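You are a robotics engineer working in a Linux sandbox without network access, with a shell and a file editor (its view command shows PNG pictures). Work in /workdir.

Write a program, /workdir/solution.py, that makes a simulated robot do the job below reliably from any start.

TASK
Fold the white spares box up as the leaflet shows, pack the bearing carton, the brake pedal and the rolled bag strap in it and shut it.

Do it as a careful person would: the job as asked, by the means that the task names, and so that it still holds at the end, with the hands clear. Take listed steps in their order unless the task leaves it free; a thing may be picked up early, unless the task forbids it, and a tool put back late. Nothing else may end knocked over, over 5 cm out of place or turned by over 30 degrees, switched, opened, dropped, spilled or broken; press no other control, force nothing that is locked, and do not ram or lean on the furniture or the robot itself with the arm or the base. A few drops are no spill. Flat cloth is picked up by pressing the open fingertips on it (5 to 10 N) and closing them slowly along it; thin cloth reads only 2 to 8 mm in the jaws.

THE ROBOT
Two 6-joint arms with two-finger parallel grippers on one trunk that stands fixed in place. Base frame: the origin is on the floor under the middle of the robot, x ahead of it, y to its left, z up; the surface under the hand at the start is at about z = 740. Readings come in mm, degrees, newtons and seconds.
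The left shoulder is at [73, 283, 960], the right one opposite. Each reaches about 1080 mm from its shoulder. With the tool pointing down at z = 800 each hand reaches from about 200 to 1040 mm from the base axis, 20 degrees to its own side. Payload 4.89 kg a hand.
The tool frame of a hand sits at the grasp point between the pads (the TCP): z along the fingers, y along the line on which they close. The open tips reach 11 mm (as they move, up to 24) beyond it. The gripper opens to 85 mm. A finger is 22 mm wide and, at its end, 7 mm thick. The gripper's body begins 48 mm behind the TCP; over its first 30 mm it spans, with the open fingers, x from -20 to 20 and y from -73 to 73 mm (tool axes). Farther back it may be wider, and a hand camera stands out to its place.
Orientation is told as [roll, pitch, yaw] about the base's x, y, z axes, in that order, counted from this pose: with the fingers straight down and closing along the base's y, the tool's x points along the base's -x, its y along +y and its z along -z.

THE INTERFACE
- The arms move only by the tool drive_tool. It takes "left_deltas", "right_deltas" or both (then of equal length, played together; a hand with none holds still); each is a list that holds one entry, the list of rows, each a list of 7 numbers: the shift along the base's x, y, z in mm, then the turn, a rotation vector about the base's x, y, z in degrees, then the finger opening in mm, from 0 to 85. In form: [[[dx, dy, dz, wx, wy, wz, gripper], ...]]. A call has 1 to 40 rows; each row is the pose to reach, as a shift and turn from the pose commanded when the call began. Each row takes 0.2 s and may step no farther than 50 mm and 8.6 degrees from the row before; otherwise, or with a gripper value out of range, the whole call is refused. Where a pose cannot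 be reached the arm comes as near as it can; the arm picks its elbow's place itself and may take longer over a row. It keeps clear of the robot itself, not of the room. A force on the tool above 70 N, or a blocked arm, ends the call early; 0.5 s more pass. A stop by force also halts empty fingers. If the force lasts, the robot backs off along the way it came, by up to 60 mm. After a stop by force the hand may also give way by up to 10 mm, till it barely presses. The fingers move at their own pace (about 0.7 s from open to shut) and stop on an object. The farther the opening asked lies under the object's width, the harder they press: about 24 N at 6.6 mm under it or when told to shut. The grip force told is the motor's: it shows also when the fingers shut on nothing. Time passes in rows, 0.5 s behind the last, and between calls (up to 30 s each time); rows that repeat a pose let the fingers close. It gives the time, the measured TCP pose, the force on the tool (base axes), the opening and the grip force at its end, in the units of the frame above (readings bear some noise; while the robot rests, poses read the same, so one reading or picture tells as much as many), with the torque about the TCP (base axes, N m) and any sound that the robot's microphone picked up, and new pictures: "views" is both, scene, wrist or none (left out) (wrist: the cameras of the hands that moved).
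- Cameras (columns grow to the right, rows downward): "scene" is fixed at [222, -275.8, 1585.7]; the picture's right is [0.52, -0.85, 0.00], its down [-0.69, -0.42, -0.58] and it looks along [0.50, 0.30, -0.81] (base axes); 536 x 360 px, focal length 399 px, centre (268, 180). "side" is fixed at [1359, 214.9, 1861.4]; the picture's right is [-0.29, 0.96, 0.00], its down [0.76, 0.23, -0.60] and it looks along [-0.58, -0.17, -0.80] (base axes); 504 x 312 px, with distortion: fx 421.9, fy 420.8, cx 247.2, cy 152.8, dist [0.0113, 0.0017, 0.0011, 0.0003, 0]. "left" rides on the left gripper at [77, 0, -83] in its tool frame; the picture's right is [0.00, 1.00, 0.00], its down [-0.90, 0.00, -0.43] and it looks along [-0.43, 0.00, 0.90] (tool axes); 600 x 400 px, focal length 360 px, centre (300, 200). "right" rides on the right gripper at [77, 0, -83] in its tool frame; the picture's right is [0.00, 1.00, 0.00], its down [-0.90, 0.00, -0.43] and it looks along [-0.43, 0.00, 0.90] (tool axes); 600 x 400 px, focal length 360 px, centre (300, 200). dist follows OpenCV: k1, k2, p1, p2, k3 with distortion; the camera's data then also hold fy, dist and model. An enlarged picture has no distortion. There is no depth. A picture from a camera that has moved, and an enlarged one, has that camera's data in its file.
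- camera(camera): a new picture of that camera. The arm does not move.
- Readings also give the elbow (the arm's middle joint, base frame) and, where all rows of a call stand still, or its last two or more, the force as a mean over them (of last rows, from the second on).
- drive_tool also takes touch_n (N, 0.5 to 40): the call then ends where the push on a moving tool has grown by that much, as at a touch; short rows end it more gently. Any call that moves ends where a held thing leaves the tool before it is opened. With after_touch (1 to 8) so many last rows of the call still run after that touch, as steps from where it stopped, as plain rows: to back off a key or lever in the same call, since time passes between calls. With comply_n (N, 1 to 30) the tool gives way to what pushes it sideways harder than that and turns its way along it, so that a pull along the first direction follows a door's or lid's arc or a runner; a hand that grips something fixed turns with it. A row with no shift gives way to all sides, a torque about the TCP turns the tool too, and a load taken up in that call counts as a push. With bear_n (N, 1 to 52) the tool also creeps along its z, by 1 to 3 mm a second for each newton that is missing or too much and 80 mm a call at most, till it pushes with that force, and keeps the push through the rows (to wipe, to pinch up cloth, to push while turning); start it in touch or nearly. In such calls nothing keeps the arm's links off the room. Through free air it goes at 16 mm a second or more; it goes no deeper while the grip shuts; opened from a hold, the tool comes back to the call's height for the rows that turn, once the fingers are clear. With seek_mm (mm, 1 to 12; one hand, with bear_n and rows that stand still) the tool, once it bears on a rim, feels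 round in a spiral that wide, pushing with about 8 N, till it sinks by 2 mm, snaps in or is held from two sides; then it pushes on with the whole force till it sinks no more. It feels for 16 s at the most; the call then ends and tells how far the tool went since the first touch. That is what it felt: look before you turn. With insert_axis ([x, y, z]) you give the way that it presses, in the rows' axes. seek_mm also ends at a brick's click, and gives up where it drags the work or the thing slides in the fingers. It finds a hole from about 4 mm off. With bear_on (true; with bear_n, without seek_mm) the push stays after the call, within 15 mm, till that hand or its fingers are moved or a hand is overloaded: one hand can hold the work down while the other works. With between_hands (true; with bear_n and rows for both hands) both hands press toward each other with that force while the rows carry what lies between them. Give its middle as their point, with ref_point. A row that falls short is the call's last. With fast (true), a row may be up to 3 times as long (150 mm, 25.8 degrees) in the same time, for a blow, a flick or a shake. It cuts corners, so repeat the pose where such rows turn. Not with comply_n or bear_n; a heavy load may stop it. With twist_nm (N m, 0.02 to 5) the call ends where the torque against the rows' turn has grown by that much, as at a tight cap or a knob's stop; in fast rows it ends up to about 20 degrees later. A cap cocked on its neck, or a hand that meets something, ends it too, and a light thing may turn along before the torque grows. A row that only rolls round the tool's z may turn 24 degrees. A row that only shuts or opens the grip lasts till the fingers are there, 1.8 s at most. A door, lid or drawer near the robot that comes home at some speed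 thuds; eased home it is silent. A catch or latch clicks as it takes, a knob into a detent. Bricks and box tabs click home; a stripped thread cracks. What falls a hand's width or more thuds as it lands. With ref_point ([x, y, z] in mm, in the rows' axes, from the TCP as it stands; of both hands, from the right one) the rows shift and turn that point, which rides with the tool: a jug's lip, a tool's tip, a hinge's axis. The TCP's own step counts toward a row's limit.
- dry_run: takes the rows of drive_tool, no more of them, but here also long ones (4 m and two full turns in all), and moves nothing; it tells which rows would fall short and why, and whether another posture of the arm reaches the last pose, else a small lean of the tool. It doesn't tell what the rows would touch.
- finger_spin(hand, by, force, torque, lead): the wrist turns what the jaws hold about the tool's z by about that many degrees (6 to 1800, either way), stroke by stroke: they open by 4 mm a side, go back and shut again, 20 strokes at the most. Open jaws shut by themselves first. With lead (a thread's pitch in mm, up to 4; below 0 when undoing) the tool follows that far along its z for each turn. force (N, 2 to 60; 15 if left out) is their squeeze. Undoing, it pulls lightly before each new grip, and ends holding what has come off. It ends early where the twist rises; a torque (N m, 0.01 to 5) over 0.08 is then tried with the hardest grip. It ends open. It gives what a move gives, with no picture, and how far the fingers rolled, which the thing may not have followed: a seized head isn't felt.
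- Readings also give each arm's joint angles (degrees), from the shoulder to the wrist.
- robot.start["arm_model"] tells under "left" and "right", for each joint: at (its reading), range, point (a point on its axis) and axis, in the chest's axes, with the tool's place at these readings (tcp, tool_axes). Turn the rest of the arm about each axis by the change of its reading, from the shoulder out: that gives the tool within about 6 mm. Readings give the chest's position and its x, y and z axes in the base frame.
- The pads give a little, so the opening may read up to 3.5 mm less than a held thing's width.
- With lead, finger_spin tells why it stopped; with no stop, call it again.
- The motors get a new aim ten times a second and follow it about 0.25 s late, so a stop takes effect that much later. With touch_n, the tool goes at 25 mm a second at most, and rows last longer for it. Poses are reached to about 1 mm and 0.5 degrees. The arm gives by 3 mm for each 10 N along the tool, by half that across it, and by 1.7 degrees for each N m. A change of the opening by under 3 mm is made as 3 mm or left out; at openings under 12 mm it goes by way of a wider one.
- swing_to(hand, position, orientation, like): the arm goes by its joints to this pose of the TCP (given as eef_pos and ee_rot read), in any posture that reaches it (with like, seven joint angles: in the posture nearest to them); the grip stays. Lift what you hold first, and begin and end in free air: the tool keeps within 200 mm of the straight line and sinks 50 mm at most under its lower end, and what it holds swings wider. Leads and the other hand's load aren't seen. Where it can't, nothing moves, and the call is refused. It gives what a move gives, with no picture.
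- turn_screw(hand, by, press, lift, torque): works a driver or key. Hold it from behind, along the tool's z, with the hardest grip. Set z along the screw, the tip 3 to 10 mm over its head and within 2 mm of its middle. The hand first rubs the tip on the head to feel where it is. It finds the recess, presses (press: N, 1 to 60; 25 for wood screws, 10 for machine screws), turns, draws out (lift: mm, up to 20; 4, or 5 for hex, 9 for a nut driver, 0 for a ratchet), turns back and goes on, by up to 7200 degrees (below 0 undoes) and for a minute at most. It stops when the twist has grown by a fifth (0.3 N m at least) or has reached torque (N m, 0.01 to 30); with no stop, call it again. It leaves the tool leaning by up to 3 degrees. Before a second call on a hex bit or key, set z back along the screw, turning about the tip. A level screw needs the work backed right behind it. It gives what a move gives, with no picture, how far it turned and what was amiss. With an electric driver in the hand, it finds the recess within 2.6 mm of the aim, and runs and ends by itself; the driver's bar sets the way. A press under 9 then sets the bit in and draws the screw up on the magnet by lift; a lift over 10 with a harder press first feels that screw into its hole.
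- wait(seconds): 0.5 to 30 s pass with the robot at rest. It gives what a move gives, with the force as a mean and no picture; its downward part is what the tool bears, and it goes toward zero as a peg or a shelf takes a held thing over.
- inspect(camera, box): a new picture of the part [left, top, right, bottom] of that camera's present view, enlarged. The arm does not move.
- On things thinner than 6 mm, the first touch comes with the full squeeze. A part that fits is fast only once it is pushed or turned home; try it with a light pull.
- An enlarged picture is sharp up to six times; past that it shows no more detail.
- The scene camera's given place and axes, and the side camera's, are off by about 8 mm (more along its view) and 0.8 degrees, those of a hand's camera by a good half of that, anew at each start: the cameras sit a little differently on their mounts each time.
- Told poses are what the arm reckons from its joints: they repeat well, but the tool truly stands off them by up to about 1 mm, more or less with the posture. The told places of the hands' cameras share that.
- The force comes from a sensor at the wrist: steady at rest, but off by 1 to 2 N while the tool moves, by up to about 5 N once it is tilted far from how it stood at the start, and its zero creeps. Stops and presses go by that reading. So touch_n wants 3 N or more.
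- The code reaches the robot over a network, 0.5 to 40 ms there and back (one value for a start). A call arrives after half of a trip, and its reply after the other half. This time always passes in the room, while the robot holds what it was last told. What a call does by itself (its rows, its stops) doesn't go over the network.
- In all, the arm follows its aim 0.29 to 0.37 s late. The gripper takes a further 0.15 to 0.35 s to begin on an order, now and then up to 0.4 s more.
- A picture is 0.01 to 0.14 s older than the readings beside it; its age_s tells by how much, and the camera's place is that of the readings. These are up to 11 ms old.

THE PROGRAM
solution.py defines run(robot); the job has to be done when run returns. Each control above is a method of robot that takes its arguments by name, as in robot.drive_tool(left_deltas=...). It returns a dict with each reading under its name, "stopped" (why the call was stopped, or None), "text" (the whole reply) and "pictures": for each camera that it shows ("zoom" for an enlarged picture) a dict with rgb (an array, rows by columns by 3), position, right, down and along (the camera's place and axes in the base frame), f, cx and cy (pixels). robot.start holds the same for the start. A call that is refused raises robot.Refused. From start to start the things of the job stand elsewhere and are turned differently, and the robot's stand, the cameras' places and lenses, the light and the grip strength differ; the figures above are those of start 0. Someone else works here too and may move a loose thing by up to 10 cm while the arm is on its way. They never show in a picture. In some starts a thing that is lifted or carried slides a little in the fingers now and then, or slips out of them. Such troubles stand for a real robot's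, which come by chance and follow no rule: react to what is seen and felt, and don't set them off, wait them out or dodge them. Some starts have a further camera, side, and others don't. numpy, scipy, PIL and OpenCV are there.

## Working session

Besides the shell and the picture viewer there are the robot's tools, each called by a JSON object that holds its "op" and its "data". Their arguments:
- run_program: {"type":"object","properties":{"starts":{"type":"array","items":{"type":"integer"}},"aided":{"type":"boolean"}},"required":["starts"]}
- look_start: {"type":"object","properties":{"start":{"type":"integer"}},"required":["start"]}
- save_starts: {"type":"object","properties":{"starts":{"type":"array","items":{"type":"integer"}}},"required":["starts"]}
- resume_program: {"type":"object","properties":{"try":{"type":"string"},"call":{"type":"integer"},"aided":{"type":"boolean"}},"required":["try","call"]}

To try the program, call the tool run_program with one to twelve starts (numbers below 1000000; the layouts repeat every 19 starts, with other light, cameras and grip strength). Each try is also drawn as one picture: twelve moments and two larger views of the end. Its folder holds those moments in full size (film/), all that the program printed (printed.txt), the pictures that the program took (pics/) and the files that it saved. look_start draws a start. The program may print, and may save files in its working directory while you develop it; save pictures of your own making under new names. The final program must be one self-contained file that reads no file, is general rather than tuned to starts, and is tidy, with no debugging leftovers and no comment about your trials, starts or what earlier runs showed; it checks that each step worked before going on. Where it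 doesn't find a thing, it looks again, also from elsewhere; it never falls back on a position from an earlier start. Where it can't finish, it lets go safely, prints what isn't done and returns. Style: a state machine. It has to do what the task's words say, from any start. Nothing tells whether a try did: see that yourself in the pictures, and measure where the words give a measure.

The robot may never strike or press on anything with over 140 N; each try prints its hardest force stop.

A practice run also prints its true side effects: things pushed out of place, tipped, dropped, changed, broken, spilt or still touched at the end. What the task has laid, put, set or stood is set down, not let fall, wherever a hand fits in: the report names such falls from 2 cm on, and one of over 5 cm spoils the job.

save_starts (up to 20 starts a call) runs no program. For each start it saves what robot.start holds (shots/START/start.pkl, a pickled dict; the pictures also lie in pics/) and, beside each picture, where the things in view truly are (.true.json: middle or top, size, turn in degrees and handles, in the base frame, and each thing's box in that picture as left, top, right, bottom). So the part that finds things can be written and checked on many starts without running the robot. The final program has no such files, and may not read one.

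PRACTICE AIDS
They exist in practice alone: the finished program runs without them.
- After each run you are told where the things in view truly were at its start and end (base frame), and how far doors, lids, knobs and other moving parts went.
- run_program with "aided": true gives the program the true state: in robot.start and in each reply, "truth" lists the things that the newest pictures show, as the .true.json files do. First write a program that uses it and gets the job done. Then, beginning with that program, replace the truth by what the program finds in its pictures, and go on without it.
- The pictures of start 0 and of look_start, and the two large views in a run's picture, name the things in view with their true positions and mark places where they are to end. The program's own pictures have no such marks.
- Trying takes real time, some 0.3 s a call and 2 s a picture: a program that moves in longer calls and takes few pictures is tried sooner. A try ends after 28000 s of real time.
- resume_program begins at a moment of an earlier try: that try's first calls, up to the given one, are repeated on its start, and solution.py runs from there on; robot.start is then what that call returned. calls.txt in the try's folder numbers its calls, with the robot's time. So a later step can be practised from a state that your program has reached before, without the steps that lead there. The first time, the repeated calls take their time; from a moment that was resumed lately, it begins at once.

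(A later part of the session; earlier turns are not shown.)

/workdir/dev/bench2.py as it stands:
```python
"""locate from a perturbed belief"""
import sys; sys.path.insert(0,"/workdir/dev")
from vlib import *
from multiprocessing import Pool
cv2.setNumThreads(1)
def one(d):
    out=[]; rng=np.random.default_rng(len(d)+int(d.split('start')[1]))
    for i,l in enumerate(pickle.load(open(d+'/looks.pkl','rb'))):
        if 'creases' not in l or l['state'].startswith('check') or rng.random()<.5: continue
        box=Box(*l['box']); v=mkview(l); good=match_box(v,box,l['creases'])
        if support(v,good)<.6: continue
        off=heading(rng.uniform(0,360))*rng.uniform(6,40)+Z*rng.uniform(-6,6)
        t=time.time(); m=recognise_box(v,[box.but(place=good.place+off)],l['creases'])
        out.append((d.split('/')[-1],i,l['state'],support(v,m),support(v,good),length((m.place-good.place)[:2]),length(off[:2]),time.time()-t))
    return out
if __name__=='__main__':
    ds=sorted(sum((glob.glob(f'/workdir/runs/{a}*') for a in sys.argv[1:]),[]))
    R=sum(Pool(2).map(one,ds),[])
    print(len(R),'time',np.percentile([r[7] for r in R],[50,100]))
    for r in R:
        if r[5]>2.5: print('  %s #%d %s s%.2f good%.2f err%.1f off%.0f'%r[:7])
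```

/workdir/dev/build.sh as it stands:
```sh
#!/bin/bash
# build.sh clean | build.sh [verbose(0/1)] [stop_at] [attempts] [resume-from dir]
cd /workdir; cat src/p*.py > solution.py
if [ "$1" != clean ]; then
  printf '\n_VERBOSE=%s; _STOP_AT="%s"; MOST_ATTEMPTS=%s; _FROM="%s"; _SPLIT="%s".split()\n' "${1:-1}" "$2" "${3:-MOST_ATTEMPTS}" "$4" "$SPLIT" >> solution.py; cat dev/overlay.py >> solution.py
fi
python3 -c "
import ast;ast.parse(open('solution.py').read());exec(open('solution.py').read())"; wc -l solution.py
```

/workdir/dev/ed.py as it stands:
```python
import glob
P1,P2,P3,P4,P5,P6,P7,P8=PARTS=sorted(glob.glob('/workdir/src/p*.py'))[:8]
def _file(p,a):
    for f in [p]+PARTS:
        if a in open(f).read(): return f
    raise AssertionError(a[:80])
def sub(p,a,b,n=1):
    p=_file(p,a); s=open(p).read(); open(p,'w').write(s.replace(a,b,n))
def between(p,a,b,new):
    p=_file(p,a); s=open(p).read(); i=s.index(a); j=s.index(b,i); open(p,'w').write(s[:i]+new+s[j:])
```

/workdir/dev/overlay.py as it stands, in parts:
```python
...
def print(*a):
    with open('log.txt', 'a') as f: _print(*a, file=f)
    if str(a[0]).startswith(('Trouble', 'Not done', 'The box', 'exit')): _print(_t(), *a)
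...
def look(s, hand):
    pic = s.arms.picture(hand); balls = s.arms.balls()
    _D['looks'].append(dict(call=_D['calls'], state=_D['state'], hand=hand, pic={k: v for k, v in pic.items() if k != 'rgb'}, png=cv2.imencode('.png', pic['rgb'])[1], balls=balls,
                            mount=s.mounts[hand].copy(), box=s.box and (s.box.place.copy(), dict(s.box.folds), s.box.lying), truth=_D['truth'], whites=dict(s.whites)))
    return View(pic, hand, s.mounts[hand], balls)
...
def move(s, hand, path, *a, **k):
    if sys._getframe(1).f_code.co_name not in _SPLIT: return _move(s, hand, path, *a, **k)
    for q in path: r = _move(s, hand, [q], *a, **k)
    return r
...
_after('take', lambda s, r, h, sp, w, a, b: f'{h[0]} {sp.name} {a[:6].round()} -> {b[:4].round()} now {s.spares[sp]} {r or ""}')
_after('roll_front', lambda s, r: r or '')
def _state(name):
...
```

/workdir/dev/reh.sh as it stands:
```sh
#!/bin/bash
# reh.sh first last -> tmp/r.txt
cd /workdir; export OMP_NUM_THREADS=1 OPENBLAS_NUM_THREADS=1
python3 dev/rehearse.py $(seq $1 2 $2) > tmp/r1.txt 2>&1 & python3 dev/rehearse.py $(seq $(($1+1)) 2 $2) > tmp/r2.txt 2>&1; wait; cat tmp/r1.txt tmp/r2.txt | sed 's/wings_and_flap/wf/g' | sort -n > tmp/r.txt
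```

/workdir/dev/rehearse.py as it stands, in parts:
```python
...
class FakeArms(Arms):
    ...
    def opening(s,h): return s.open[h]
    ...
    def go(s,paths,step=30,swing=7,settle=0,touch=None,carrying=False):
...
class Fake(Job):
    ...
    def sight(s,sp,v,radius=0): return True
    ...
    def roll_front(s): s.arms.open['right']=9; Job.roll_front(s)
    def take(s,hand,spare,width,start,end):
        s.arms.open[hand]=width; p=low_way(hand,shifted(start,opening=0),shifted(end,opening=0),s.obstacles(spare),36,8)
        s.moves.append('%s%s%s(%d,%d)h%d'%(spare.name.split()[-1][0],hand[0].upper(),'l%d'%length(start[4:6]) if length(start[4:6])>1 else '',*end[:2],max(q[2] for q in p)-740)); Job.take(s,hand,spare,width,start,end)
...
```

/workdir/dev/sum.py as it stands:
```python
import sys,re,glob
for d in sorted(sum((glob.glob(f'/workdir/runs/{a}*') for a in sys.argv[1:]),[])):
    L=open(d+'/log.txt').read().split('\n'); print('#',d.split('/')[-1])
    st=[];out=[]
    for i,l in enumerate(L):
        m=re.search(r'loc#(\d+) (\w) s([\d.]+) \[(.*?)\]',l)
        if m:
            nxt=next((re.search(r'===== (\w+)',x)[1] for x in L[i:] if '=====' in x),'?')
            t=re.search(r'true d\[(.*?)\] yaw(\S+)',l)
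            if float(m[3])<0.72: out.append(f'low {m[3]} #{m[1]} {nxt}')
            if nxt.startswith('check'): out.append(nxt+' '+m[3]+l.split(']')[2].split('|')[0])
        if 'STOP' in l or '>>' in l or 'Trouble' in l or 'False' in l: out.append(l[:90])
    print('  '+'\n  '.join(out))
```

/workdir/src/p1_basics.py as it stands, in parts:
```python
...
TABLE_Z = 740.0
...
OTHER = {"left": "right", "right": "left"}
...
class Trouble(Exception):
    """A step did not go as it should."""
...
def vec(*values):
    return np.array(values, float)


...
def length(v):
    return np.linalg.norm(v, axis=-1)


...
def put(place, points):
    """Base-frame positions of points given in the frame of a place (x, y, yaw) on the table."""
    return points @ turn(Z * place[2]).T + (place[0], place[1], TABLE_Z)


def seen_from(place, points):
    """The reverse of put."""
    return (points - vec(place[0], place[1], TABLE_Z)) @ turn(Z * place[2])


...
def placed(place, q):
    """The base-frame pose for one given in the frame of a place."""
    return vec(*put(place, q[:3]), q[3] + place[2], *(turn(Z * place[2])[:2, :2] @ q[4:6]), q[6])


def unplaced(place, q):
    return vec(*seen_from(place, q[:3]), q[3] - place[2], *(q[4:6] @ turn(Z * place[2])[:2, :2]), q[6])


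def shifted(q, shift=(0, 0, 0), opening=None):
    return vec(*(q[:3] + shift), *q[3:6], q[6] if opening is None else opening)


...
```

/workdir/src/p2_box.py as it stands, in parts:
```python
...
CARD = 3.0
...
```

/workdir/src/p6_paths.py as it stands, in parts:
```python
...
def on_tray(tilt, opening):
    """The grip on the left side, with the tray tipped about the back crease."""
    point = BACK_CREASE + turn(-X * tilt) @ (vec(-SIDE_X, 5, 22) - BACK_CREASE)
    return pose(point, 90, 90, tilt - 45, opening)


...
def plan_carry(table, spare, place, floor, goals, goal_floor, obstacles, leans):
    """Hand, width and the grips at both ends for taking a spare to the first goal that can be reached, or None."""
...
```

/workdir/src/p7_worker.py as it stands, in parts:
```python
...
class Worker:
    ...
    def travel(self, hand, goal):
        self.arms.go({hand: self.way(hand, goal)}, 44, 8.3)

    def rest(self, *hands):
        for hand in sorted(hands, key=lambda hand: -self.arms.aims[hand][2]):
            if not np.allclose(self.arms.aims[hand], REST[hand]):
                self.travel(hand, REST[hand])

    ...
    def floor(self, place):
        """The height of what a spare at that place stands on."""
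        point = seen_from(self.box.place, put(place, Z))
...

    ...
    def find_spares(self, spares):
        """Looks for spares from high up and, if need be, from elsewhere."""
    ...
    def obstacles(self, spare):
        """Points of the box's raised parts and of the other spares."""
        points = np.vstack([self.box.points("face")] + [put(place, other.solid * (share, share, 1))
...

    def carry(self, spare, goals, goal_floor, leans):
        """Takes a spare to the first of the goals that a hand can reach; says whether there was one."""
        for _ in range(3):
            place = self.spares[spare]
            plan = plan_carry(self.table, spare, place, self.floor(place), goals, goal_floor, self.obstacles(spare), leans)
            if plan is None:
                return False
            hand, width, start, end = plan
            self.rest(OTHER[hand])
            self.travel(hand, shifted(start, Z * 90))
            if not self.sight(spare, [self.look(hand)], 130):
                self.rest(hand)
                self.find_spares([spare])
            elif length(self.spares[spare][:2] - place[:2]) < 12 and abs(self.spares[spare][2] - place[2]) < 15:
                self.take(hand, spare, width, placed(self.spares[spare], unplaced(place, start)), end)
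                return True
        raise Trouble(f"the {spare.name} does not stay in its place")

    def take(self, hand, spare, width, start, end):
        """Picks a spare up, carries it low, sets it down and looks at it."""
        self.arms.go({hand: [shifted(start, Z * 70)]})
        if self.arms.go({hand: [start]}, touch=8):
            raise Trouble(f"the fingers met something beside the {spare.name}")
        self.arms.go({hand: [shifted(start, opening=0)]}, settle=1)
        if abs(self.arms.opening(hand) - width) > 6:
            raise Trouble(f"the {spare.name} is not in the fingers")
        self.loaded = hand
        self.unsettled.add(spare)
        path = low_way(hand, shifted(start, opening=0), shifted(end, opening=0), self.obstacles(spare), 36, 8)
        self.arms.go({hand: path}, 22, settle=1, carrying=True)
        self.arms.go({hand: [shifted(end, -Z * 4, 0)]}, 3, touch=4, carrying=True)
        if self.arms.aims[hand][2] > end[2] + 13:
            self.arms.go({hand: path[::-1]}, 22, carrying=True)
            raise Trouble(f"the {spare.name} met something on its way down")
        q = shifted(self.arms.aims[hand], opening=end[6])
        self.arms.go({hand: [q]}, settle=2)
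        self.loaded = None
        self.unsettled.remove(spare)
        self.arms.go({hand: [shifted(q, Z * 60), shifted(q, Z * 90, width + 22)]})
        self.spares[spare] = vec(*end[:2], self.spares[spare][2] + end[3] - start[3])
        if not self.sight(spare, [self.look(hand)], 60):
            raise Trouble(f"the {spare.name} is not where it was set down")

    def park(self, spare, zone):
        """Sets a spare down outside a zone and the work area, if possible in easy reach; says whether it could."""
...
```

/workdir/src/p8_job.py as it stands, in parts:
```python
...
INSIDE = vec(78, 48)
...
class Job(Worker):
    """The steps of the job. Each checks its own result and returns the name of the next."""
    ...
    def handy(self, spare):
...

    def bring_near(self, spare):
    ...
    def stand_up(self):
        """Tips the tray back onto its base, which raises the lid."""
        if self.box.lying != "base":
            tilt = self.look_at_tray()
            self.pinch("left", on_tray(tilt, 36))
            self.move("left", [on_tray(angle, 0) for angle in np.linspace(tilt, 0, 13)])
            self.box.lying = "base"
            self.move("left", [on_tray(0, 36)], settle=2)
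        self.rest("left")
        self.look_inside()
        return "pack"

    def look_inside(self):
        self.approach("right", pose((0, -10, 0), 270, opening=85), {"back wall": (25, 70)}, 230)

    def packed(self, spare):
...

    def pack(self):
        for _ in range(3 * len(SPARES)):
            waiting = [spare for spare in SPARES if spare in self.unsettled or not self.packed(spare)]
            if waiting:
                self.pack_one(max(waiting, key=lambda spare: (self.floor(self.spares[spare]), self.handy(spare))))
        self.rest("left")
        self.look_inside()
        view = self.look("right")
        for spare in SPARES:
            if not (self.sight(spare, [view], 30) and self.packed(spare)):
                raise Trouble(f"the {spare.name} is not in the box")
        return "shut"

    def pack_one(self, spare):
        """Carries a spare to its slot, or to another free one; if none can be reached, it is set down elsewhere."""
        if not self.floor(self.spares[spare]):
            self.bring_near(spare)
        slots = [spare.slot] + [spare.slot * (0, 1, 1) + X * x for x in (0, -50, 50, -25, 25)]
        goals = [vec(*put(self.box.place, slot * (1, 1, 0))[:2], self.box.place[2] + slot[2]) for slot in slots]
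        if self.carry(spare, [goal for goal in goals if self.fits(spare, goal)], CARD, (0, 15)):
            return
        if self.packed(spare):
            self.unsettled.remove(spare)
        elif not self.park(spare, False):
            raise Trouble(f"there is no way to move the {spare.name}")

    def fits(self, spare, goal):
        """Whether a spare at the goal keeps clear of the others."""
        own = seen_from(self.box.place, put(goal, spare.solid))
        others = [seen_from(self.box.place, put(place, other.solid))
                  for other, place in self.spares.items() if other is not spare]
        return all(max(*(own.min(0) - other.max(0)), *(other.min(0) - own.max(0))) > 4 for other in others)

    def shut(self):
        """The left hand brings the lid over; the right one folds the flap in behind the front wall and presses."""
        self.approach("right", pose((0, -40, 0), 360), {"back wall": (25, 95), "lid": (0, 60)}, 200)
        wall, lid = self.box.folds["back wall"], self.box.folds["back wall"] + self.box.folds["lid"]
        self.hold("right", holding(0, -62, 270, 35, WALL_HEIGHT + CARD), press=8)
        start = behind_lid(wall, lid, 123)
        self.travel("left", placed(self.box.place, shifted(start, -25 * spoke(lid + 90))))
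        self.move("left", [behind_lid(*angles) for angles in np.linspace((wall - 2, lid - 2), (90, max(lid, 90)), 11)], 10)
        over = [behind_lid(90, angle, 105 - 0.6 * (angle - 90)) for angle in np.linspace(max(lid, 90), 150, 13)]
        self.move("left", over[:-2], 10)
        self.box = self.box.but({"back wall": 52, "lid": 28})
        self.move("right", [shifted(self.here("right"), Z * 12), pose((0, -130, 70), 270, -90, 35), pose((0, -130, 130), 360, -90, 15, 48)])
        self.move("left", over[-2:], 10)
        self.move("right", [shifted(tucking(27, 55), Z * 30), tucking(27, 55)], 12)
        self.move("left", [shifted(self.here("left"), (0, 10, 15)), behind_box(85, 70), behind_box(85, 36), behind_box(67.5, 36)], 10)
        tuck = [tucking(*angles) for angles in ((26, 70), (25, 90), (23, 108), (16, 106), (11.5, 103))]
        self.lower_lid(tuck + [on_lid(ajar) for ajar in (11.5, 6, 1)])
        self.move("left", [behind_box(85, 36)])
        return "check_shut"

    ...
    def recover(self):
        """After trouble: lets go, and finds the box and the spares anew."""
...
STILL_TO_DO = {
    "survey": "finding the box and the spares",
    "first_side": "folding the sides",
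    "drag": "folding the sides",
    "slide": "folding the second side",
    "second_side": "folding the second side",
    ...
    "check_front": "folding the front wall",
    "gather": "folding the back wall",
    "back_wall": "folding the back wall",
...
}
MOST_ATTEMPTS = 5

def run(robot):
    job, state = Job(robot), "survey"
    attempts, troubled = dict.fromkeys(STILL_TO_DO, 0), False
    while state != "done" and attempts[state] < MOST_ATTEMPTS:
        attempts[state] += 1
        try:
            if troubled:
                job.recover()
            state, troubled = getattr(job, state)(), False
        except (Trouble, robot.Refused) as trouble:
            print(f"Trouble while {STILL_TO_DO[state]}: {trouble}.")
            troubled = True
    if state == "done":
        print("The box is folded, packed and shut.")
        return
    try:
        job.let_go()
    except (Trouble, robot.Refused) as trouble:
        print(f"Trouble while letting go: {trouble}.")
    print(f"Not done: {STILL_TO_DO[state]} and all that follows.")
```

```bash
cd /workdir && cat > tmp/e.py <<'E'
exec(open('/workdir/dev/ed.py').read())
between(P8,'    def pack(self):','    def shut(self):','''    def pack(self):
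        self.look_inside()
        for _ in range(3 * len(SPARES)):
            waiting = [spare for spare in SPARES if spare in self.unsettled or not self.packed(spare)]
            if waiting:
                self.pack_one(max(waiting, key=lambda spare: (self.floor(self.spares[spare]), self.handy(spare))))
        self.look_inside()
        view = self.look("right")
        for spare in SPARES:
            if not (self.sight(spare, [view], 30) and self.packed(spare)):
                raise Trouble(f"the {spare.name} is not in the box")
        return "shut"

    def pack_one(self, spare):
        """Carries a spare into the box. If no hand can take it there, it is first set down elsewhere."""
        goals = self.free_places(spare)
        if not goals and not self.floor(self.spares[spare]):
            self.unsettled.update(filter(self.packed, SPARES))
            return
        if not self.floor(self.spares[spare]):
            self.bring_near(spare)
        if self.carry(spare, goals, CARD, (0, 15)):
            return
        if self.packed(spare):
            self.unsettled.discard(spare)
        elif not self.park(spare, False):
            raise Trouble(f"there is no way to move the {spare.name}")

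    def free_places(self, spare):
        """Places in the box at which a spare keeps clear of the walls and the others, beginning at its own slot."""
        others = [seen_from(self.box.place, put(place, other.solid))
                  for other, place in self.spares.items() if other is not spare]
        places = []
        for shift in sorted(range(-108, 109, 3), key=abs):
            slot = spare.slot + shift * X
            own = put(slot, spare.solid) - Z * TABLE_Z
            gaps = [max(*(own.min(0) - other.max(0)), *(other.min(0) - own.max(0))) for other in others]
            if min(gaps) > 4 and np.abs(own[:, 0]).max() < INSIDE[0] - 1:
                places.append(vec(*put(self.box.place, slot * (1, 1, 0))[:2], self.box.place[2] + slot[2]))
        return places

''')
sub(P8,'''            self.move("left", [on_tray(0, 36)], settle=2)
        self.rest("left")
        self.look_inside()
''','''            self.move("left", [on_tray(0, 36)], settle=2)
        self.look_inside()
''')
sub(P8,'''    def look_inside(self):
''','''    def look_inside(self):
        self.rest("left")
''')
sub(P8,'''    "gather": "folding the back wall",''','''    "gather": "bringing the spares near",''')
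between(P8,'MOST_ATTEMPTS = 5','    if state == "done":','''MOST_ATTEMPTS = 6


def run(robot):
    job, state = Job(robot), "survey"
    attempts, troubled = dict.fromkeys(STILL_TO_DO, 0), False
    while state != "done" and attempts[state] < MOST_ATTEMPTS:
        attempts[state] += 1
        try:
            if troubled:
                job.recover()
            state, troubled = getattr(job, state)(), False
        except (Trouble, robot.Refused) as trouble:
            print(f"Trouble while {STILL_TO_DO[state]}: {trouble}.")
            troubled = True
''')
between(P7,'    def carry(self','        self.loaded = hand','''    def carry(self, spare, goals, goal_floor, leans):
        """Takes a spare to the first of the goals that a hand can reach; says whether there was one."""
        for _ in range(5):
            place = self.spares[spare]
            plan = plan_carry(self.table, spare, place, self.floor(place), goals, goal_floor, self.obstacles(spare), leans)
            if plan is None:
                return False
            hand, width, start, end = plan
            self.rest(OTHER[hand])
            self.travel(hand, shifted(start, Z * 90))
            if not self.sight(spare, [self.look(hand)], 130):
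                self.rest(hand)
                self.find_spares([spare])
            elif length(self.spares[spare][:2] - place[:2]) < 12 and abs(self.spares[spare][2] - place[2]) < 15:
                start = placed(self.spares[spare], unplaced(place, start))
                if self.grasp(hand, start, width):
                    self.take(hand, spare, width, start, end)
                    return True
        raise Trouble(f"the {spare.name} could not be grasped")

    def grasp(self, hand, q, width):
        """Goes down round a spare and shuts the fingers. If they do not hold it, they open and go up again."""
        self.arms.go({hand: [shifted(q, Z * 70)]})
        if not self.arms.go({hand: [q]}, touch=8):
            self.arms.go({hand: [shifted(q, opening=0)]}, settle=1)
            if abs(self.arms.opening(hand) - width) < 6:
                return True
            self.arms.go({hand: [q]}, settle=2)
        self.arms.go({hand: [shifted(q, Z * 90)]})
        return False

    def take(self, hand, spare, width, start, end):
        """Lifts a grasped spare, carries it low, sets it down and looks at it."""
''')
E
python3 tmp/e.py; sed -i 's/    def take(s,hand,spare,width,start,end):/    def grasp(s,hand,q,width): s.arms.open[hand]=width; return Job.grasp(s,hand,q,width)\n&/' dev/rehearse.py
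sed -i "s|^_after('roll_front'|_after('grasp', lambda s, r, h, q, w: f'>> missed {s.arms.opening(h):.0f}' if r is not True else 'ok')\n&|" dev/overlay.py
time dev/reh.sh 0 18; cut -c1-220 tmp/r.txt
```

```text
0 [600.  29.  25.] [550.   0.] t847 cpu17 R12@pack:328 G14@shut:361 T21@pack:328 pL(616,-292)h29 cR(688,-256)h20 sL(700,-112)h20 pL(553,1)h59 cR(582,-39)h59 sL(524,43)h57 
1 [ 729.   70. -124.] [580. -10.] t854 cpu15 R26@survey:52 G14@shut:361 T67@pack:328 pL(676,-196)h20 cR(760,-196)h27 sL(724,-124)h20 pL(583,-8)h59 cR(612,-49)h58 sL(554,33)h57 
2 [805. -87.  10.] [580. -50.] t862 cpu15 R21@wf:281 G14@shut:361 T35@pack:328 pL(844,272)h20 cR(688,-316)h20 pL(724,-160)h20 sLl28(820,-221)h20 pL(583,-48)h60 cR(612,-89)h60 sR(554,-6)h59 
3 [ 567.    8. -114.] [550.  10.] t826 cpu14 R16@pack:328 G14@shut:361 T4@first_side:64 pL(568,-232)h29 sL(652,-256)h20 pL(553,11)h60 cL(582,-29)h59 sL(524,53)h58 
4 [716.  70.   5.] [570.   0.] t851 cpu15 R14@gather:252 G14@shut:361 T7@pack:328 pL(616,-220)h20 cR(652,-292)h29 sLl15(736,-123)h20 pL(573,1)h59 cR(602,-39)h59 sL(544,43)h57 
5 [596. 135. -41.] [540. 140.] t828 cpu15 R5@wf:284 G14@shut:361 T-13@wf:284 pL(580,-124)h20 sL(676,32)h20 pL(543,141)h60 cL(572,100)h60 sL(514,183)h60 
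6 [ 602.   81. -154.] [570.   0.] t844 cpu15 R14@gather:252 G14@shut:361 T6@pack:328 pR(772,-232)h30 cR(700,-268)h20 sLl15(760,-135)h20 pR(573,1)h59 cR(602,-39)h60 sL(544,43)h60 
7 [ 750.  -16. -148.] [580. -40.] t878 cpu15 R14@gather:252 G14@shut:361 T4@first_side:64 pR(784,-352)h20 cL(820,224)h20 cL(724,-148)h20 sLl27(796,-197)h20 pR(583,-38)h58 cL(612,-79)h60 sR(554,3)h57 
8 [ 696.  167. -144.] [560.  20.] t848 cpu14 R18@pack:328 G14@shut:361 T4@pack:328 pL(676,-148)h29 cL(676,-232)h27 sL(760,-124)h20 pL(563,21)h60 cL(592,-19)h60 sL(534,63)h57 
9 [ 668.   21. -120.] [570.   0.] t842 cpu14 R41@wf:281 G14@shut:361 T14@pack:328 cL(592,-244)h20 sL(892,164)h20 sL(724,-112)h20 pR(573,1)h60 cL(602,-39)h60 sL(544,43)h58 
10 [ 694.   28. -157.] [580. -20.] t875 cpu14 R21@gather:252 G14@shut:361 T42@pack:328 pR(700,-316)h29 cL(880,164)h20 cL(736,-136)h20 sLl14(808,-184)h20 pR(583,-18)h59 cL(612,-59)h60 sR(554,23)h58 
11 [ 655.  122. -111.] [570.   0.] t844 cpu14 R27@pack:328 G14@shut:361 T35@wf:284 pL(712,-148)h20 cL(676,-220)h20 sL(520,164)h20 pL(573,1)h60 cL(602,-39)h58 sL(544,43)h58 
12 [ 554.  215. -146.] [530.  70.] t847 cpu14 R43@survey:76 G14@shut:361 T25@wf:284 pL(508,-184)h20 cL(592,-136)h20 sL(724,-76)h20 pL(533,71)h60 cL(562,30)h60 sL(504,113)h57 
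13 [ 695.    3. -168.] [580. -50.] t855 cpu14 R21@wf:281 G14@shut:361 T8@pack:328 pR(796,-340)h29 cRl14(940,-147)h20 cRl15(832,-231)h20 sRl38(761,-183)h20 pR(583,-48)h60 cR(612,-89)h59 sR(554,-6)h57 
14 [ 677.   58. -137.] [570.   0.] t873 cpu15 R10@gather:252 G14@shut:361 T48@first_side:64 pL(640,-208)h29 cR(712,-256)h29 sLl15(916,128)h20 sL(760,-136)h20 pL(573,1)h59 cR(602,-39)h59 sL(544,43)h60 
15 [ 673.  -18. -174.] [580. -20.] t873 cpu13 R10@gather:252 G14@shut:361 T3@first_side:64 pRl15(928,20)h20 cR(916,-172)h20 sRl15(940,-87)h20 pRl15(832,-195)h30 cR(796,-268)h27 sRl15(760,-159)h20 pR(583,-18)h59 cR(612,-5
16 [ 621.   74. -146.] [570.   0.] t870 cpu15 R24@pack:328 G14@shut:361 T20@pack:328 pL(640,-256)h20 cL(676,320)h20 sL(904,140)h20 cL(520,164)h20 sL(724,-112)h20 pL(573,1)h60 cL(602,-39)h59 sL(544,43)h58 
17 [ 572.   63. -112.] [570.   0.] t867 cpu14 R20@gather:252 G14@shut:361 T28@gather:252 pL(676,308)h20 cL(676,-208)h20 sRl15(928,-3)h20 pL(520,164)h20 sRl15(760,-135)h20 pL(573,1)h60 cL(602,-39)h60 sL(544,43)h60 
18 [687.  55. -23.] [580. -10.] t822 cpu13 R21@gather:252 G14@shut:361 T53@gather:252 pR(772,-184)h20 sLl38(713,-123)h20 pR(583,-8)h58 cR(612,-49)h60 sL(554,33)h59 
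real	2m27.630s
user	4m32.616s
sys	0m0.668s
```

```bash
cd /workdir && dev/build.sh 1 "" 6
```

```text
1854 solution.py
```

{"op": "run_program", "data": {"starts": [21,23,25,26,27,28], "aided": true}}

```text
start 21: the program ran to its end; ended at 1038 s after 440 calls; force stops 0; side effects: none; picture: runs/045_start21/film.png
truly, at the start (base frame, mm): white spares box middle [805.0, -86.0, 742.0], turned 10.0 degrees; bearing carton middle [666.0, -288.0, 749.0], turned 99.0 degrees; white spares box inside top [804.0, -84.0, 743.0], turned 10.0 degrees; brake pedal middle [589.0, -80.0, 748.0], turned 30.0 degrees; rolled bag strap middle [998.0, 41.0, 749.0], turned -83.0 degrees; white spares box left lid wing middle [672.0, 69.0, 742.0], turned to 0.0 degrees (shut 90.0, open 0.0); white spares box lid flap middle [761.0, 163.0, 742.0], turned to -0.0 degrees (shut 90.0, open 0.0); white spares box lid middle [775.0, 85.0, 742.0], turned to 0.1 degrees (shut 90.0, open 0.0); white spares box left back ear middle [677.0, -18.0, 742.0], turned to 0.0 degrees (shut 90.0, open 0.0); white spares box back wall middle [789.0, 2.0, 742.0], turned to -0.0 degrees (shut 90.0, open 0.0); white spares box left front ear middle [708.0, -196.0, 742.0], turned to -0.0 degrees (shut 90.0, open 0.0); white spares box right lid wing middle [876.0, 105.0, 742.0], turned to 0.0 degrees (shut 90.0, open 0.0); white spares box left side middle [692.0, -106.0, 742.0], turned to -0.0 degrees (shut 90.0, open 0.0); white spares box right back ear middle [902.0, 21.0, 742.0], turned to 0.0 degrees (shut 90.0, open 0.0); white spares box inner wall middle [829.0, -225.0, 742.0], turned to 0.0 degrees (shut 90.0, open 0.0); white spares box wall top middle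 [825.0, -200.0, 742.0], turned to 0.0 degrees (shut 90.0, open 0.0)
truly, at the end (base frame, mm): white spares box middle [570.0, -49.0, 741.0], turned -54.0 degrees; bearing carton middle [603.0, -88.0, 752.0], turned 36.0 degrees; white spares box inside top [571.0, -48.0, 743.0], turned -54.0 degrees; brake pedal middle [574.0, -48.0, 751.0], turned 35.0 degrees; rolled bag strap middle [545.0, -6.0, 752.0], turned -108.0 degrees; white spares box right front ear middle [555.0, -138.0, 764.0], turned to 89.6 degrees (shut 90.0, open 0.0); white spares box wall top middle [518.0, -86.0, 787.0], turned to 87.5 degrees (shut 90.0, open 0.0); white spares box front wall middle [515.0, -88.0, 764.0], turned to 89.3 degrees (shut 90.0, open 0.0); white spares box lid flap middle [525.0, -81.0, 770.0], turned to 87.3 degrees (shut 90.0, open 0.0); white spares box inner wall middle [521.0, -84.0, 765.0], turned to 91.5 degrees (shut 90.0, open 0.0); white spares box right side middle [623.0, -124.0, 764.0], turned to 89.1 degrees (shut 90.0, open 0.0); white spares box right lid wing middle [622.0, -116.0, 771.0], turned to 97.5 degrees (shut 90.0, open 0.0)
truly, parts that move: white spares box left lid wing turns from 90 (shut) to 0 (open) degrees: 0 at the start, 0 to 164.5 on the way, 97.9 at the end; white spares box lid flap turns from 90 (shut) to 0 (open) degrees: -0 at the start, -0 to 102.6 on the way, 87.3 at the end; white spares box lid turns from 90 (shut) to 0 (open) degrees: 0.1 at the start, -0.2 to 92.1 on the way, 92.1 at the end; white spares box left back ear turns from 90 (shut) to 0 (open) degrees: 0 at the start, -65.7 to 153.5 on the way, 89.4 at the end; white spares box back wall turns from 90 (shut) to 0 (open) degrees: -0 at the start,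 -0.9 to 90.6 on the way, 87.1 at the end; white spares box left front ear turns from 90 (shut) to 0 (open) degrees: -0 at the start, -65.8 to 152.1 on the way, 89.6 at the end; white spares box right lid wing turns from 90 (shut) to 0 (open) degrees: 0 at the start, 0 to 164 on the way, 97.5 at the end; white spares box left side turns from 90 (shut) to 0 (open) degrees: -0 at the start, -0 to 156.7 on the way, 90.1 at the end
[440 1038] The box is folded, packed and shut.

start 23: the program ran to its end; ended at 1028 s after 431 calls; force stops 0; side effects: none; picture: runs/045_start23/film.png
truly, at the start (base frame, mm): white spares box middle [716.0, 69.0, 742.0], turned 5.0 degrees; bearing carton middle [489.0, -149.0, 749.0], turned -165.0 degrees; white spares box inside top [716.0, 71.0, 743.0], turned 5.0 degrees; brake pedal middle [477.0, 72.0, 748.0], turned 86.0 degrees; rolled bag strap middle [936.0, 68.0, 749.0], turned -122.0 degrees; white spares box left lid wing middle [597.0, 236.0, 742.0], turned to 0.0 degrees (shut 90.0, open 0.0); white spares box left back ear middle [595.0, 148.0, 742.0], turned to 0.0 degrees (shut 90.0, open 0.0); white spares box lid middle [701.0, 242.0, 742.0], turned to 0.1 degrees (shut 90.0, open 0.0); white spares box lid flap middle [694.0, 321.0, 742.0], turned to -0.0 degrees (shut 90.0, open 0.0); white spares box back wall middle [708.0, 158.0, 742.0], turned to -0.0 degrees (shut 90.0, open 0.0); white spares box left side middle [603.0, 59.0, 742.0], turned to -0.0 degrees (shut 90.0, open 0.0); white spares box left front ear middle [611.0, -32.0, 742.0], turned to -0.0 degrees (shut 90.0, open 0.0); white spares box right lid wing middle [804.0, 254.0, 742.0], turned to 0.0 degrees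 (shut 90.0, open 0.0); white spares box right back ear middle [822.0, 168.0, 742.0], turned to 0.0 degrees (shut 90.0, open 0.0); white spares box inner wall middle [729.0, -71.0, 742.0], turned to 0.0 degrees (shut 90.0, open 0.0); white spares box wall top middle [726.0, -45.0, 742.0], turned to 0.0 degrees (shut 90.0, open 0.0)
truly, at the end (base frame, mm): white spares box middle [560.0, -1.0, 741.0], turned -55.0 degrees; bearing carton middle [595.0, -41.0, 752.0], turned -145.0 degrees; white spares box inside top [562.0, 0.0, 743.0], turned -55.0 degrees; rolled bag strap middle [537.0, 43.0, 752.0], turned -118.0 degrees; white spares box right front ear middle [544.0, -89.0, 764.0], turned to 89.6 degrees (shut 90.0, open 0.0); white spares box left lid wing middle [515.0, 71.0, 771.0], turned to 98.3 degrees (shut 90.0, open 0.0); white spares box left side middle [508.0, 74.0, 764.0], turned to 89.8 degrees (shut 90.0, open 0.0); white spares box wall top middle [508.0, -37.0, 787.0], turned to 86.3 degrees (shut 90.0, open 0.0); white spares box left back ear middle [574.0, 90.0, 764.0], turned to 89.4 degrees (shut 90.0, open 0.0)
truly, parts that move: white spares box left lid wing turns from 90 (shut) to 0 (open) degrees: 0 at the start, 0 to 164.8 on the way, 98.3 at the end; white spares box left back ear turns from 90 (shut) to 0 (open) degrees: 0 at the start, -65.7 to 152.6 on the way, 89.4 at the end; white spares box lid turns from 90 (shut) to 0 (open) degrees: 0.1 at the start, -0.1 to 92.1 on the way, 92.1 at the end; white spares box lid flap turns from 90 (shut) to 0 (open) degrees: -0 at the start, -0 to 105.4 on the way, 87.3 at the end; white spares box back wall turns from 90 (shut) to 0 (open) degrees: -0 at the start, -0.7 to 90.5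 on the way, 87.2 at the end; white spares box left side turns from 90 (shut) to 0 (open) degrees: -0 at the start, -0 to 156.7 on the way, 89.8 at the end; white spares box left front ear turns from 90 (shut) to 0 (open) degrees: -0 at the start, -65.8 to 152.6 on the way, 89.6 at the end; white spares box right lid wing turns from 90 (shut) to 0 (open) degrees: 0 at the start, 0 to 162.6 on the way, 97 at the end
[431 1028] The box is folded, packed and shut.

start 25: the program ran to its end; ended at 1059 s after 445 calls; force stops 0; side effects: none; picture: runs/045_start25/film.png
truly, at the start (base frame, mm): white spares box middle [603.0, 81.0, 742.0], turned -154.0 degrees; bearing carton middle [686.0, -223.0, 749.0], turned -109.0 degrees; white spares box inside top [604.0, 80.0, 743.0], turned -154.0 degrees; brake pedal middle [501.0, -125.0, 748.0], turned -5.0 degrees; rolled bag strap middle [951.0, 100.0, 749.0], turned 118.0 degrees; white spares box wall top middle [553.0, 185.0, 742.0], turned to 0.0 degrees (shut 90.0, open 0.0); white spares box inner wall middle [542.0, 208.0, 742.0], turned to 0.0 degrees (shut 90.0, open 0.0); box leaflet middle [969.0, -277.0, 873.0], turned -137.0 degrees; white spares box front wall middle [564.0, 162.0, 742.0], turned to -0.1 degrees (shut 90.0, open 0.0); white spares box lid flap middle [714.0, -146.0, 742.0], turned to -0.0 degrees (shut 90.0, open 0.0); white spares box left front ear middle [665.0, 214.0, 742.0], turned to -0.0 degrees (shut 90.0, open 0.0); white spares box right front ear middle [461.0, 114.0, 742.0], turned to -0.0 degrees (shut 90.0, open 0.0); white spares box left side middle [706.0, 132.0, 742.0], turned to -0.0 degrees (shut 90.0, open 0.0); white spares box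 right side middle [501.0, 31.0, 742.0], turned to -0.0 degrees (shut 90.0, open 0.0); white spares box right lid wing middle [587.0, -122.0, 742.0], turned to 0.0 degrees (shut 90.0, open 0.0); white spares box lid middle [679.0, -74.0, 742.0], turned to 0.1 degrees (shut 90.0, open 0.0)
truly, at the end (base frame, mm): white spares box middle [561.0, -2.0, 741.0], turned -55.0 degrees; bearing carton middle [595.0, -43.0, 752.0], turned -145.0 degrees; white spares box inside top [562.0, -1.0, 743.0], turned -55.0 degrees; brake pedal middle [566.0, -1.0, 751.0], turned 32.0 degrees; rolled bag strap middle [537.0, 40.0, 752.0], turned 122.0 degrees; white spares box right front ear middle [544.0, -90.0, 764.0], turned to 89.6 degrees (shut 90.0, open 0.0); white spares box left lid wing middle [516.0, 70.0, 772.0], turned to 96.5 degrees (shut 90.0, open 0.0); white spares box left side middle [509.0, 73.0, 764.0], turned to 89.6 degrees (shut 90.0, open 0.0); white spares box wall top middle [508.0, -38.0, 787.0], turned to 88.2 degrees (shut 90.0, open 0.0); white spares box left back ear middle [575.0, 88.0, 764.0], turned to 89.3 degrees (shut 90.0, open 0.0); white spares box front wall middle [505.0, -40.0, 764.0], turned to 89.3 degrees (shut 90.0, open 0.0)
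truly, parts that move: white spares box wall top turns from 90 (shut) to 0 (open) degrees: 0 at the start, 0 to 98.4 on the way, 88.2 at the end; white spares box inner wall turns from 90 (shut) to 0 (open) degrees: 0 at the start, -0.3 to 108.7 on the way, 90.9 at the end; white spares box front wall turns from 90 (shut) to 0 (open) degrees: -0.1 at the start, -0.1 to 90.7 on the way, 89.3 at the end; white spares box lid flap turns from 90 (shut) to 0 (open) degrees: -0 at the start, -0 to 102.3 on the way, 88.1 at the end; white spares box left front ear turns from 90 (shut) to 0 (open) degrees: -0 at the start, -67.6 to 153.6 on the way, 89.6 at the end; white spares box right front ear turns from 90 (shut) to 0 (open) degrees: -0 at the start, -69.2 to 154.5 on the way, 89.6 at the end; white spares box left side turns from 90 (shut) to 0 (open) degrees: -0 at the start, -0 to 157.2 on the way, 89.6 at the end; white spares box right side turns from 90 (shut) to 0 (open) degrees: -0 at the start, -0 to 157.7 on the way, 89.1 at the end
[445 1059] The box is folded, packed and shut.

start 26: the program ran to its end; ended at 1086 s after 453 calls; force stops 0; side effects: none; picture: runs/045_start26/film.png
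truly, at the start (base frame, mm): white spares box middle [749.0, -16.0, 741.0], turned -148.0 degrees; bearing carton middle [550.0, -53.0, 749.0], turned -99.0 degrees; white spares box inside top [750.0, -17.0, 743.0], turned -148.0 degrees; brake pedal middle [575.0, -135.0, 748.0], turned 45.0 degrees; rolled bag strap middle [1015.0, 161.0, 749.0], turned -20.0 degrees; white spares box right lid wing middle [753.0, -220.0, 741.0], turned to 0.0 degrees (shut 90.0, open 0.0); white spares box right back ear middle [698.0, -151.0, 741.0], turned to 0.0 degrees (shut 90.0, open 0.0); white spares box inner wall middle [675.0, 104.0, 741.0], turned to 0.0 degrees (shut 90.0, open 0.0); white spares box lid flap middle [881.0, -231.0, 741.0], turned to 0.0 degrees (shut 90.0, open 0.0); white spares box wall top middle [688.0, 82.0, 741.0], turned to -0.0 degrees (shut 90.0, open 0.0); white spares box lid middle [840.0, -163.0, 741.0], turned to -0.0 degrees (shut 90.0, open 0.0); white spares box front wall middle [702.0, 60.0, 741.0], turned to -0.0 degrees (shut 90.0, open 0.0); white spares box right front ear middle [604.0, 2.0, 741.0], turned to -0.0 degrees (shut 90.0, open 0.0); white spares box right side middle [652.0, -76.0, 741.0], turned to 0.0 degrees (shut 90.0, open 0.0); white spares box back wall middle [796.0, -92.0, 741.0], turned to -0.0 degrees (shut 90.0, open 0.0); white spares box left front ear middle [798.0, 122.0, 741.0], turned to -0.0 degrees (shut 90.0, open 0.0)
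truly, at the end (base frame, mm): white spares box middle [568.0, -46.0, 741.0], turned -55.0 degrees; bearing carton middle [601.0, -83.0, 752.0], turned -145.0 degrees; white spares box inside top [570.0, -45.0, 743.0], turned -55.0 degrees; brake pedal middle [574.0, -42.0, 751.0], turned 35.0 degrees; rolled bag strap middle [544.0, -2.0, 752.0], turned -15.0 degrees; white spares box right front ear middle [553.0, -134.0, 764.0], turned to 89.6 degrees (shut 90.0, open 0.0); white spares box wall top middle [516.0, -82.0, 787.0], turned to 86.2 degrees (shut 90.0, open 0.0); white spares box front wall middle [514.0, -84.0, 764.0], turned to 89.3 degrees (shut 90.0, open 0.0); white spares box lid flap middle [523.0, -77.0, 771.0], turned to 87.7 degrees (shut 90.0, open 0.0); white spares box inner wall middle [519.0, -80.0, 765.0], turned to 92.8 degrees (shut 90.0, open 0.0); white spares box right side middle [621.0, -121.0, 764.0], turned to 89.0 degrees (shut 90.0, open 0.0); white spares box right lid wing middle [620.0, -112.0, 771.0], turned to 98.8 degrees (shut 90.0, open 0.0)
truly, parts that move: white spares box right lid wing turns from 90 (shut) to 0 (open) degrees: 0 at the start, 0 to 165.9 on the way, 98.8 at the end; white spares box right back ear turns from 90 (shut) to 0 (open) degrees: 0 at the start, -65.3 to 154.3 on the way, 89.3 at the end; white spares box inner wall turns from 90 (shut) to 0 (open) degrees: 0 at the start, -0.4 to 109 on the way, 92.8 at the end; white spares box lid flap turns from 90 (shut) to 0 (open) degrees: 0 at the start, 0 to 103.6 on the way, 87.7 at the end; white spares box wall top turns from 90 (shut) to 0 (open) degrees: -0 at the start, -0 to 97.8 on the way, 86.2 at the end; white spares box lid turns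 from 90 (shut) to 0 (open) degrees: -0 at the start, -0.3 to 91.7 on the way, 91.7 at the end; white spares box front wall turns from 90 (shut) to 0 (open) degrees: -0 at the start, -0 to 90.6 on the way, 89.3 at the end; white spares box right front ear turns from 90 (shut) to 0 (open) degrees: -0 at the start, -65.3 to 152.1 on the way, 89.6 at the end
[453 1086] The box is folded, packed and shut.

start 27: the program ran to its end; ended at 1040 s after 432 calls; force stops 0; side effects: none; picture: runs/045_start27/film.png
truly, at the start (base frame, mm): white spares box middle [696.0, 166.0, 742.0], turned -144.0 degrees; bearing carton middle [592.0, -138.0, 749.0], turned -23.0 degrees; white spares box inside top [698.0, 165.0, 743.0], turned -144.0 degrees; brake pedal middle [479.0, 74.0, 748.0], turned 23.0 degrees; rolled bag strap middle [900.0, 293.0, 749.0], turned 65.0 degrees; white spares box inner wall middle [613.0, 280.0, 742.0], turned to 0.0 degrees (shut 90.0, open 0.0); white spares box wall top middle [628.0, 259.0, 742.0], turned to 0.0 degrees (shut 90.0, open 0.0); white spares box left front ear middle [734.0, 308.0, 742.0], turned to -0.0 degrees (shut 90.0, open 0.0); white spares box front wall middle [644.0, 238.0, 742.0], turned to -0.1 degrees (shut 90.0, open 0.0); white spares box right front ear middle [550.0, 173.0, 742.0], turned to -0.0 degrees (shut 90.0, open 0.0); white spares box left side middle [789.0, 234.0, 742.0], turned to -0.0 degrees (shut 90.0, open 0.0); white spares box right lid wing middle [717.0, -37.0, 742.0], turned to 0.0 degrees (shut 90.0, open 0.0); white spares box right back ear middle [657.0, 28.0, 742.0], turned to 0.0 degrees (shut 90.0, open 0.0); white spares box right side middle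 [604.0, 99.0, 742.0], turned to -0.0 degrees (shut 90.0, open 0.0); box leaflet middle [955.0, -182.0, 873.0], turned -138.0 degrees; white spares box lid flap middle [846.0, -38.0, 742.0], turned to -0.0 degrees (shut 90.0, open 0.0)
truly, at the end (base frame, mm): white spares box middle [546.0, 18.0, 741.0], turned -56.0 degrees; bearing carton middle [577.0, -23.0, 752.0], turned 34.0 degrees; white spares box inside top [547.0, 19.0, 743.0], turned -56.0 degrees; brake pedal middle [548.0, 19.0, 751.0], turned 35.0 degrees; rolled bag strap middle [520.0, 63.0, 752.0], turned 69.0 degrees; white spares box left side middle [495.0, 94.0, 764.0], turned to 89.7 degrees (shut 90.0, open 0.0); white spares box left lid wing middle [502.0, 91.0, 769.0], turned to 97.9 degrees (shut 90.0, open 0.0); white spares box left back ear middle [561.0, 109.0, 764.0], turned to 89.4 degrees (shut 90.0, open 0.0); white spares box right front ear middle [529.0, -70.0, 764.0], turned to 89.6 degrees (shut 90.0, open 0.0)
truly, parts that move: white spares box inner wall turns from 90 (shut) to 0 (open) degrees: 0 at the start, -0.1 to 108.9 on the way, 92.5 at the end; white spares box wall top turns from 90 (shut) to 0 (open) degrees: 0 at the start, 0 to 97.7 on the way, 86.6 at the end; white spares box left front ear turns from 90 (shut) to 0 (open) degrees: -0 at the start, -68.1 to 153 on the way, 89.6 at the end; white spares box front wall turns from 90 (shut) to 0 (open) degrees: -0.1 at the start, -0.1 to 90.6 on the way, 89.3 at the end; white spares box right front ear turns from 90 (shut) to 0 (open) degrees: -0 at the start, -68 to 152.1 on the way, 89.6 at the end; white spares box left side turns from 90 (shut) to 0 (open) degrees: -0 at the start, -0 to 157.4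 on the way, 89.7 at the end; white spares box right lid wing turns from 90 (shut) to 0 (open) degrees: 0 at the start, 0 to 165.8 on the way, 98.6 at the end; white spares box right back ear turns from 90 (shut) to 0 (open) degrees: 0 at the start, -67.9 to 152.7 on the way, 89.3 at the end
[432 1040] The box is folded, packed and shut.

start 28: the program ran to its end; ended at 1039 s after 428 calls; force stops 0; side effects: none; picture: runs/045_start28/film.png
truly, at the start (base frame, mm): white spares box middle [667.0, 21.0, 741.0], turned -120.0 degrees; bearing carton middle [401.0, -40.0, 749.0], turned 109.0 degrees; white spares box inside top [669.0, 20.0, 743.0], turned -120.0 degrees; brake pedal middle [677.0, -262.0, 748.0], turned -179.0 degrees; rolled bag strap middle [852.0, 116.0, 749.0], turned -82.0 degrees; white spares box left front ear middle [645.0, 166.0, 741.0], turned to -0.0 degrees (shut 90.0, open 0.0); white spares box left side middle [724.0, 120.0, 741.0], turned to 0.0 degrees (shut 90.0, open 0.0); white spares box left back ear middle [801.0, 76.0, 741.0], turned to 0.0 degrees (shut 90.0, open 0.0); white spares box wall top middle [568.0, 79.0, 741.0], turned to -0.0 degrees (shut 90.0, open 0.0); white spares box right back ear middle [687.0, -122.0, 741.0], turned to 0.0 degrees (shut 90.0, open 0.0); white spares box front wall middle [590.0, 66.0, 741.0], turned to -0.0 degrees (shut 90.0, open 0.0); white spares box inner wall middle [546.0, 92.0, 741.0], turned to -0.0 degrees (shut 90.0, open 0.0); white spares box right side middle [610.0, -78.0, 741.0], turned to 0.0 degrees (shut 90.0, open 0.0); white spares box right lid wing middle [768.0, -157.0, 742.0], turned to 0.0 degrees (shut 90.0, open 0.0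); white spares box right front ear middle [531.0, -32.0, 741.0], turned to -0.0 degrees (shut 90.0, open 0.0); box leaflet middle [931.0, -244.0, 873.0], turned -137.0 degrees
truly, at the end (base frame, mm): white spares box middle [558.0, -1.0, 741.0], turned -55.0 degrees; bearing carton middle [593.0, -41.0, 752.0], turned -145.0 degrees; brake pedal middle [564.0, 0.0, 751.0], turned -146.0 degrees; rolled bag strap middle [536.0, 43.0, 752.0], turned -78.0 degrees; white spares box left lid wing middle [513.0, 71.0, 771.0], turned to 97.5 degrees (shut 90.0, open 0.0); white spares box left side middle [506.0, 74.0, 764.0], turned to 90.0 degrees (shut 90.0, open 0.0); white spares box wall top middle [506.0, -37.0, 787.0], turned to 86.7 degrees (shut 90.0, open 0.0); white spares box left back ear middle [573.0, 90.0, 764.0], turned to 89.4 degrees (shut 90.0, open 0.0)
truly, parts that move: white spares box left front ear turns from 90 (shut) to 0 (open) degrees: -0 at the start, -67.4 to 153.1 on the way, 89.6 at the end; white spares box left side turns from 90 (shut) to 0 (open) degrees: 0 at the start, 0 to 157.2 on the way, 90 at the end; white spares box left back ear turns from 90 (shut) to 0 (open) degrees: 0 at the start, -67.3 to 152.2 on the way, 89.4 at the end; white spares box wall top turns from 90 (shut) to 0 (open) degrees: -0 at the start, -0.1 to 98.2 on the way, 86.7 at the end; white spares box right back ear turns from 90 (shut) to 0 (open) degrees: 0 at the start, -70.1 to 154.2 on the way, 89.3 at the end; white spares box front wall turns from 90 (shut) to 0 (open) degrees: -0 at the start, -0 to 90.6 on the way, 89.3 at the end; white spares box inner wall turns from 90 (shut) to 0 (open) degrees: -0 at the start, -0.1 to 108.5 on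 the way, 92.4 at the end; white spares box right side turns from 90 (shut) to 0 (open) degrees: 0 at the start, 0 to 158 on the way, 89.1 at the end
[428 1039] The box is folded, packed and shut.
```

```bash
cd /workdir && python3 dev/sum.py 045
```

```text
# 045_start21
  check_front 0.89 fw90 
  check_shut 0.97 bw86 li93 
# 045_start23
  check_front 0.88 fw90 
  [413 975] STOP stopped in row 4 (right hand): the held thing left the tool; the commanded 
  check_shut 0.96 bw87 li94 
# 045_start25
  check_front 0.97 fw90 
  [427 1004] STOP stopped in row 4 (right hand): the held thing left the tool; the commanded
  check_shut 0.99 bw87 li92 
# 045_start26
  check_front 0.94 fw90 
  [311 751] lift_edge l flap False level -0.9
  [435 1032] STOP stopped in row 4 (right hand): the held thing left the tool; the commanded
  check_shut 0.99 bw86 li93 
# 045_start27
  [219 502] STOP stopped in row 17 (right hand): the held thing left the tool; the commanded
  [220 504] STOP stopped in row 5 (right hand): the held thing left the tool; the commanded 
  check_front 0.98 fw90 
  [414 983] STOP stopped in row 4 (right hand): the held thing left the tool; the commanded 
  check_shut 0.98 bw87 li94 
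# 045_start28
  check_front 0.93 fw89 
  [410 984] STOP stopped in row 4 (right hand): the held thing left the tool; the commanded 
  check_shut 0.97 bw87 li93 
```

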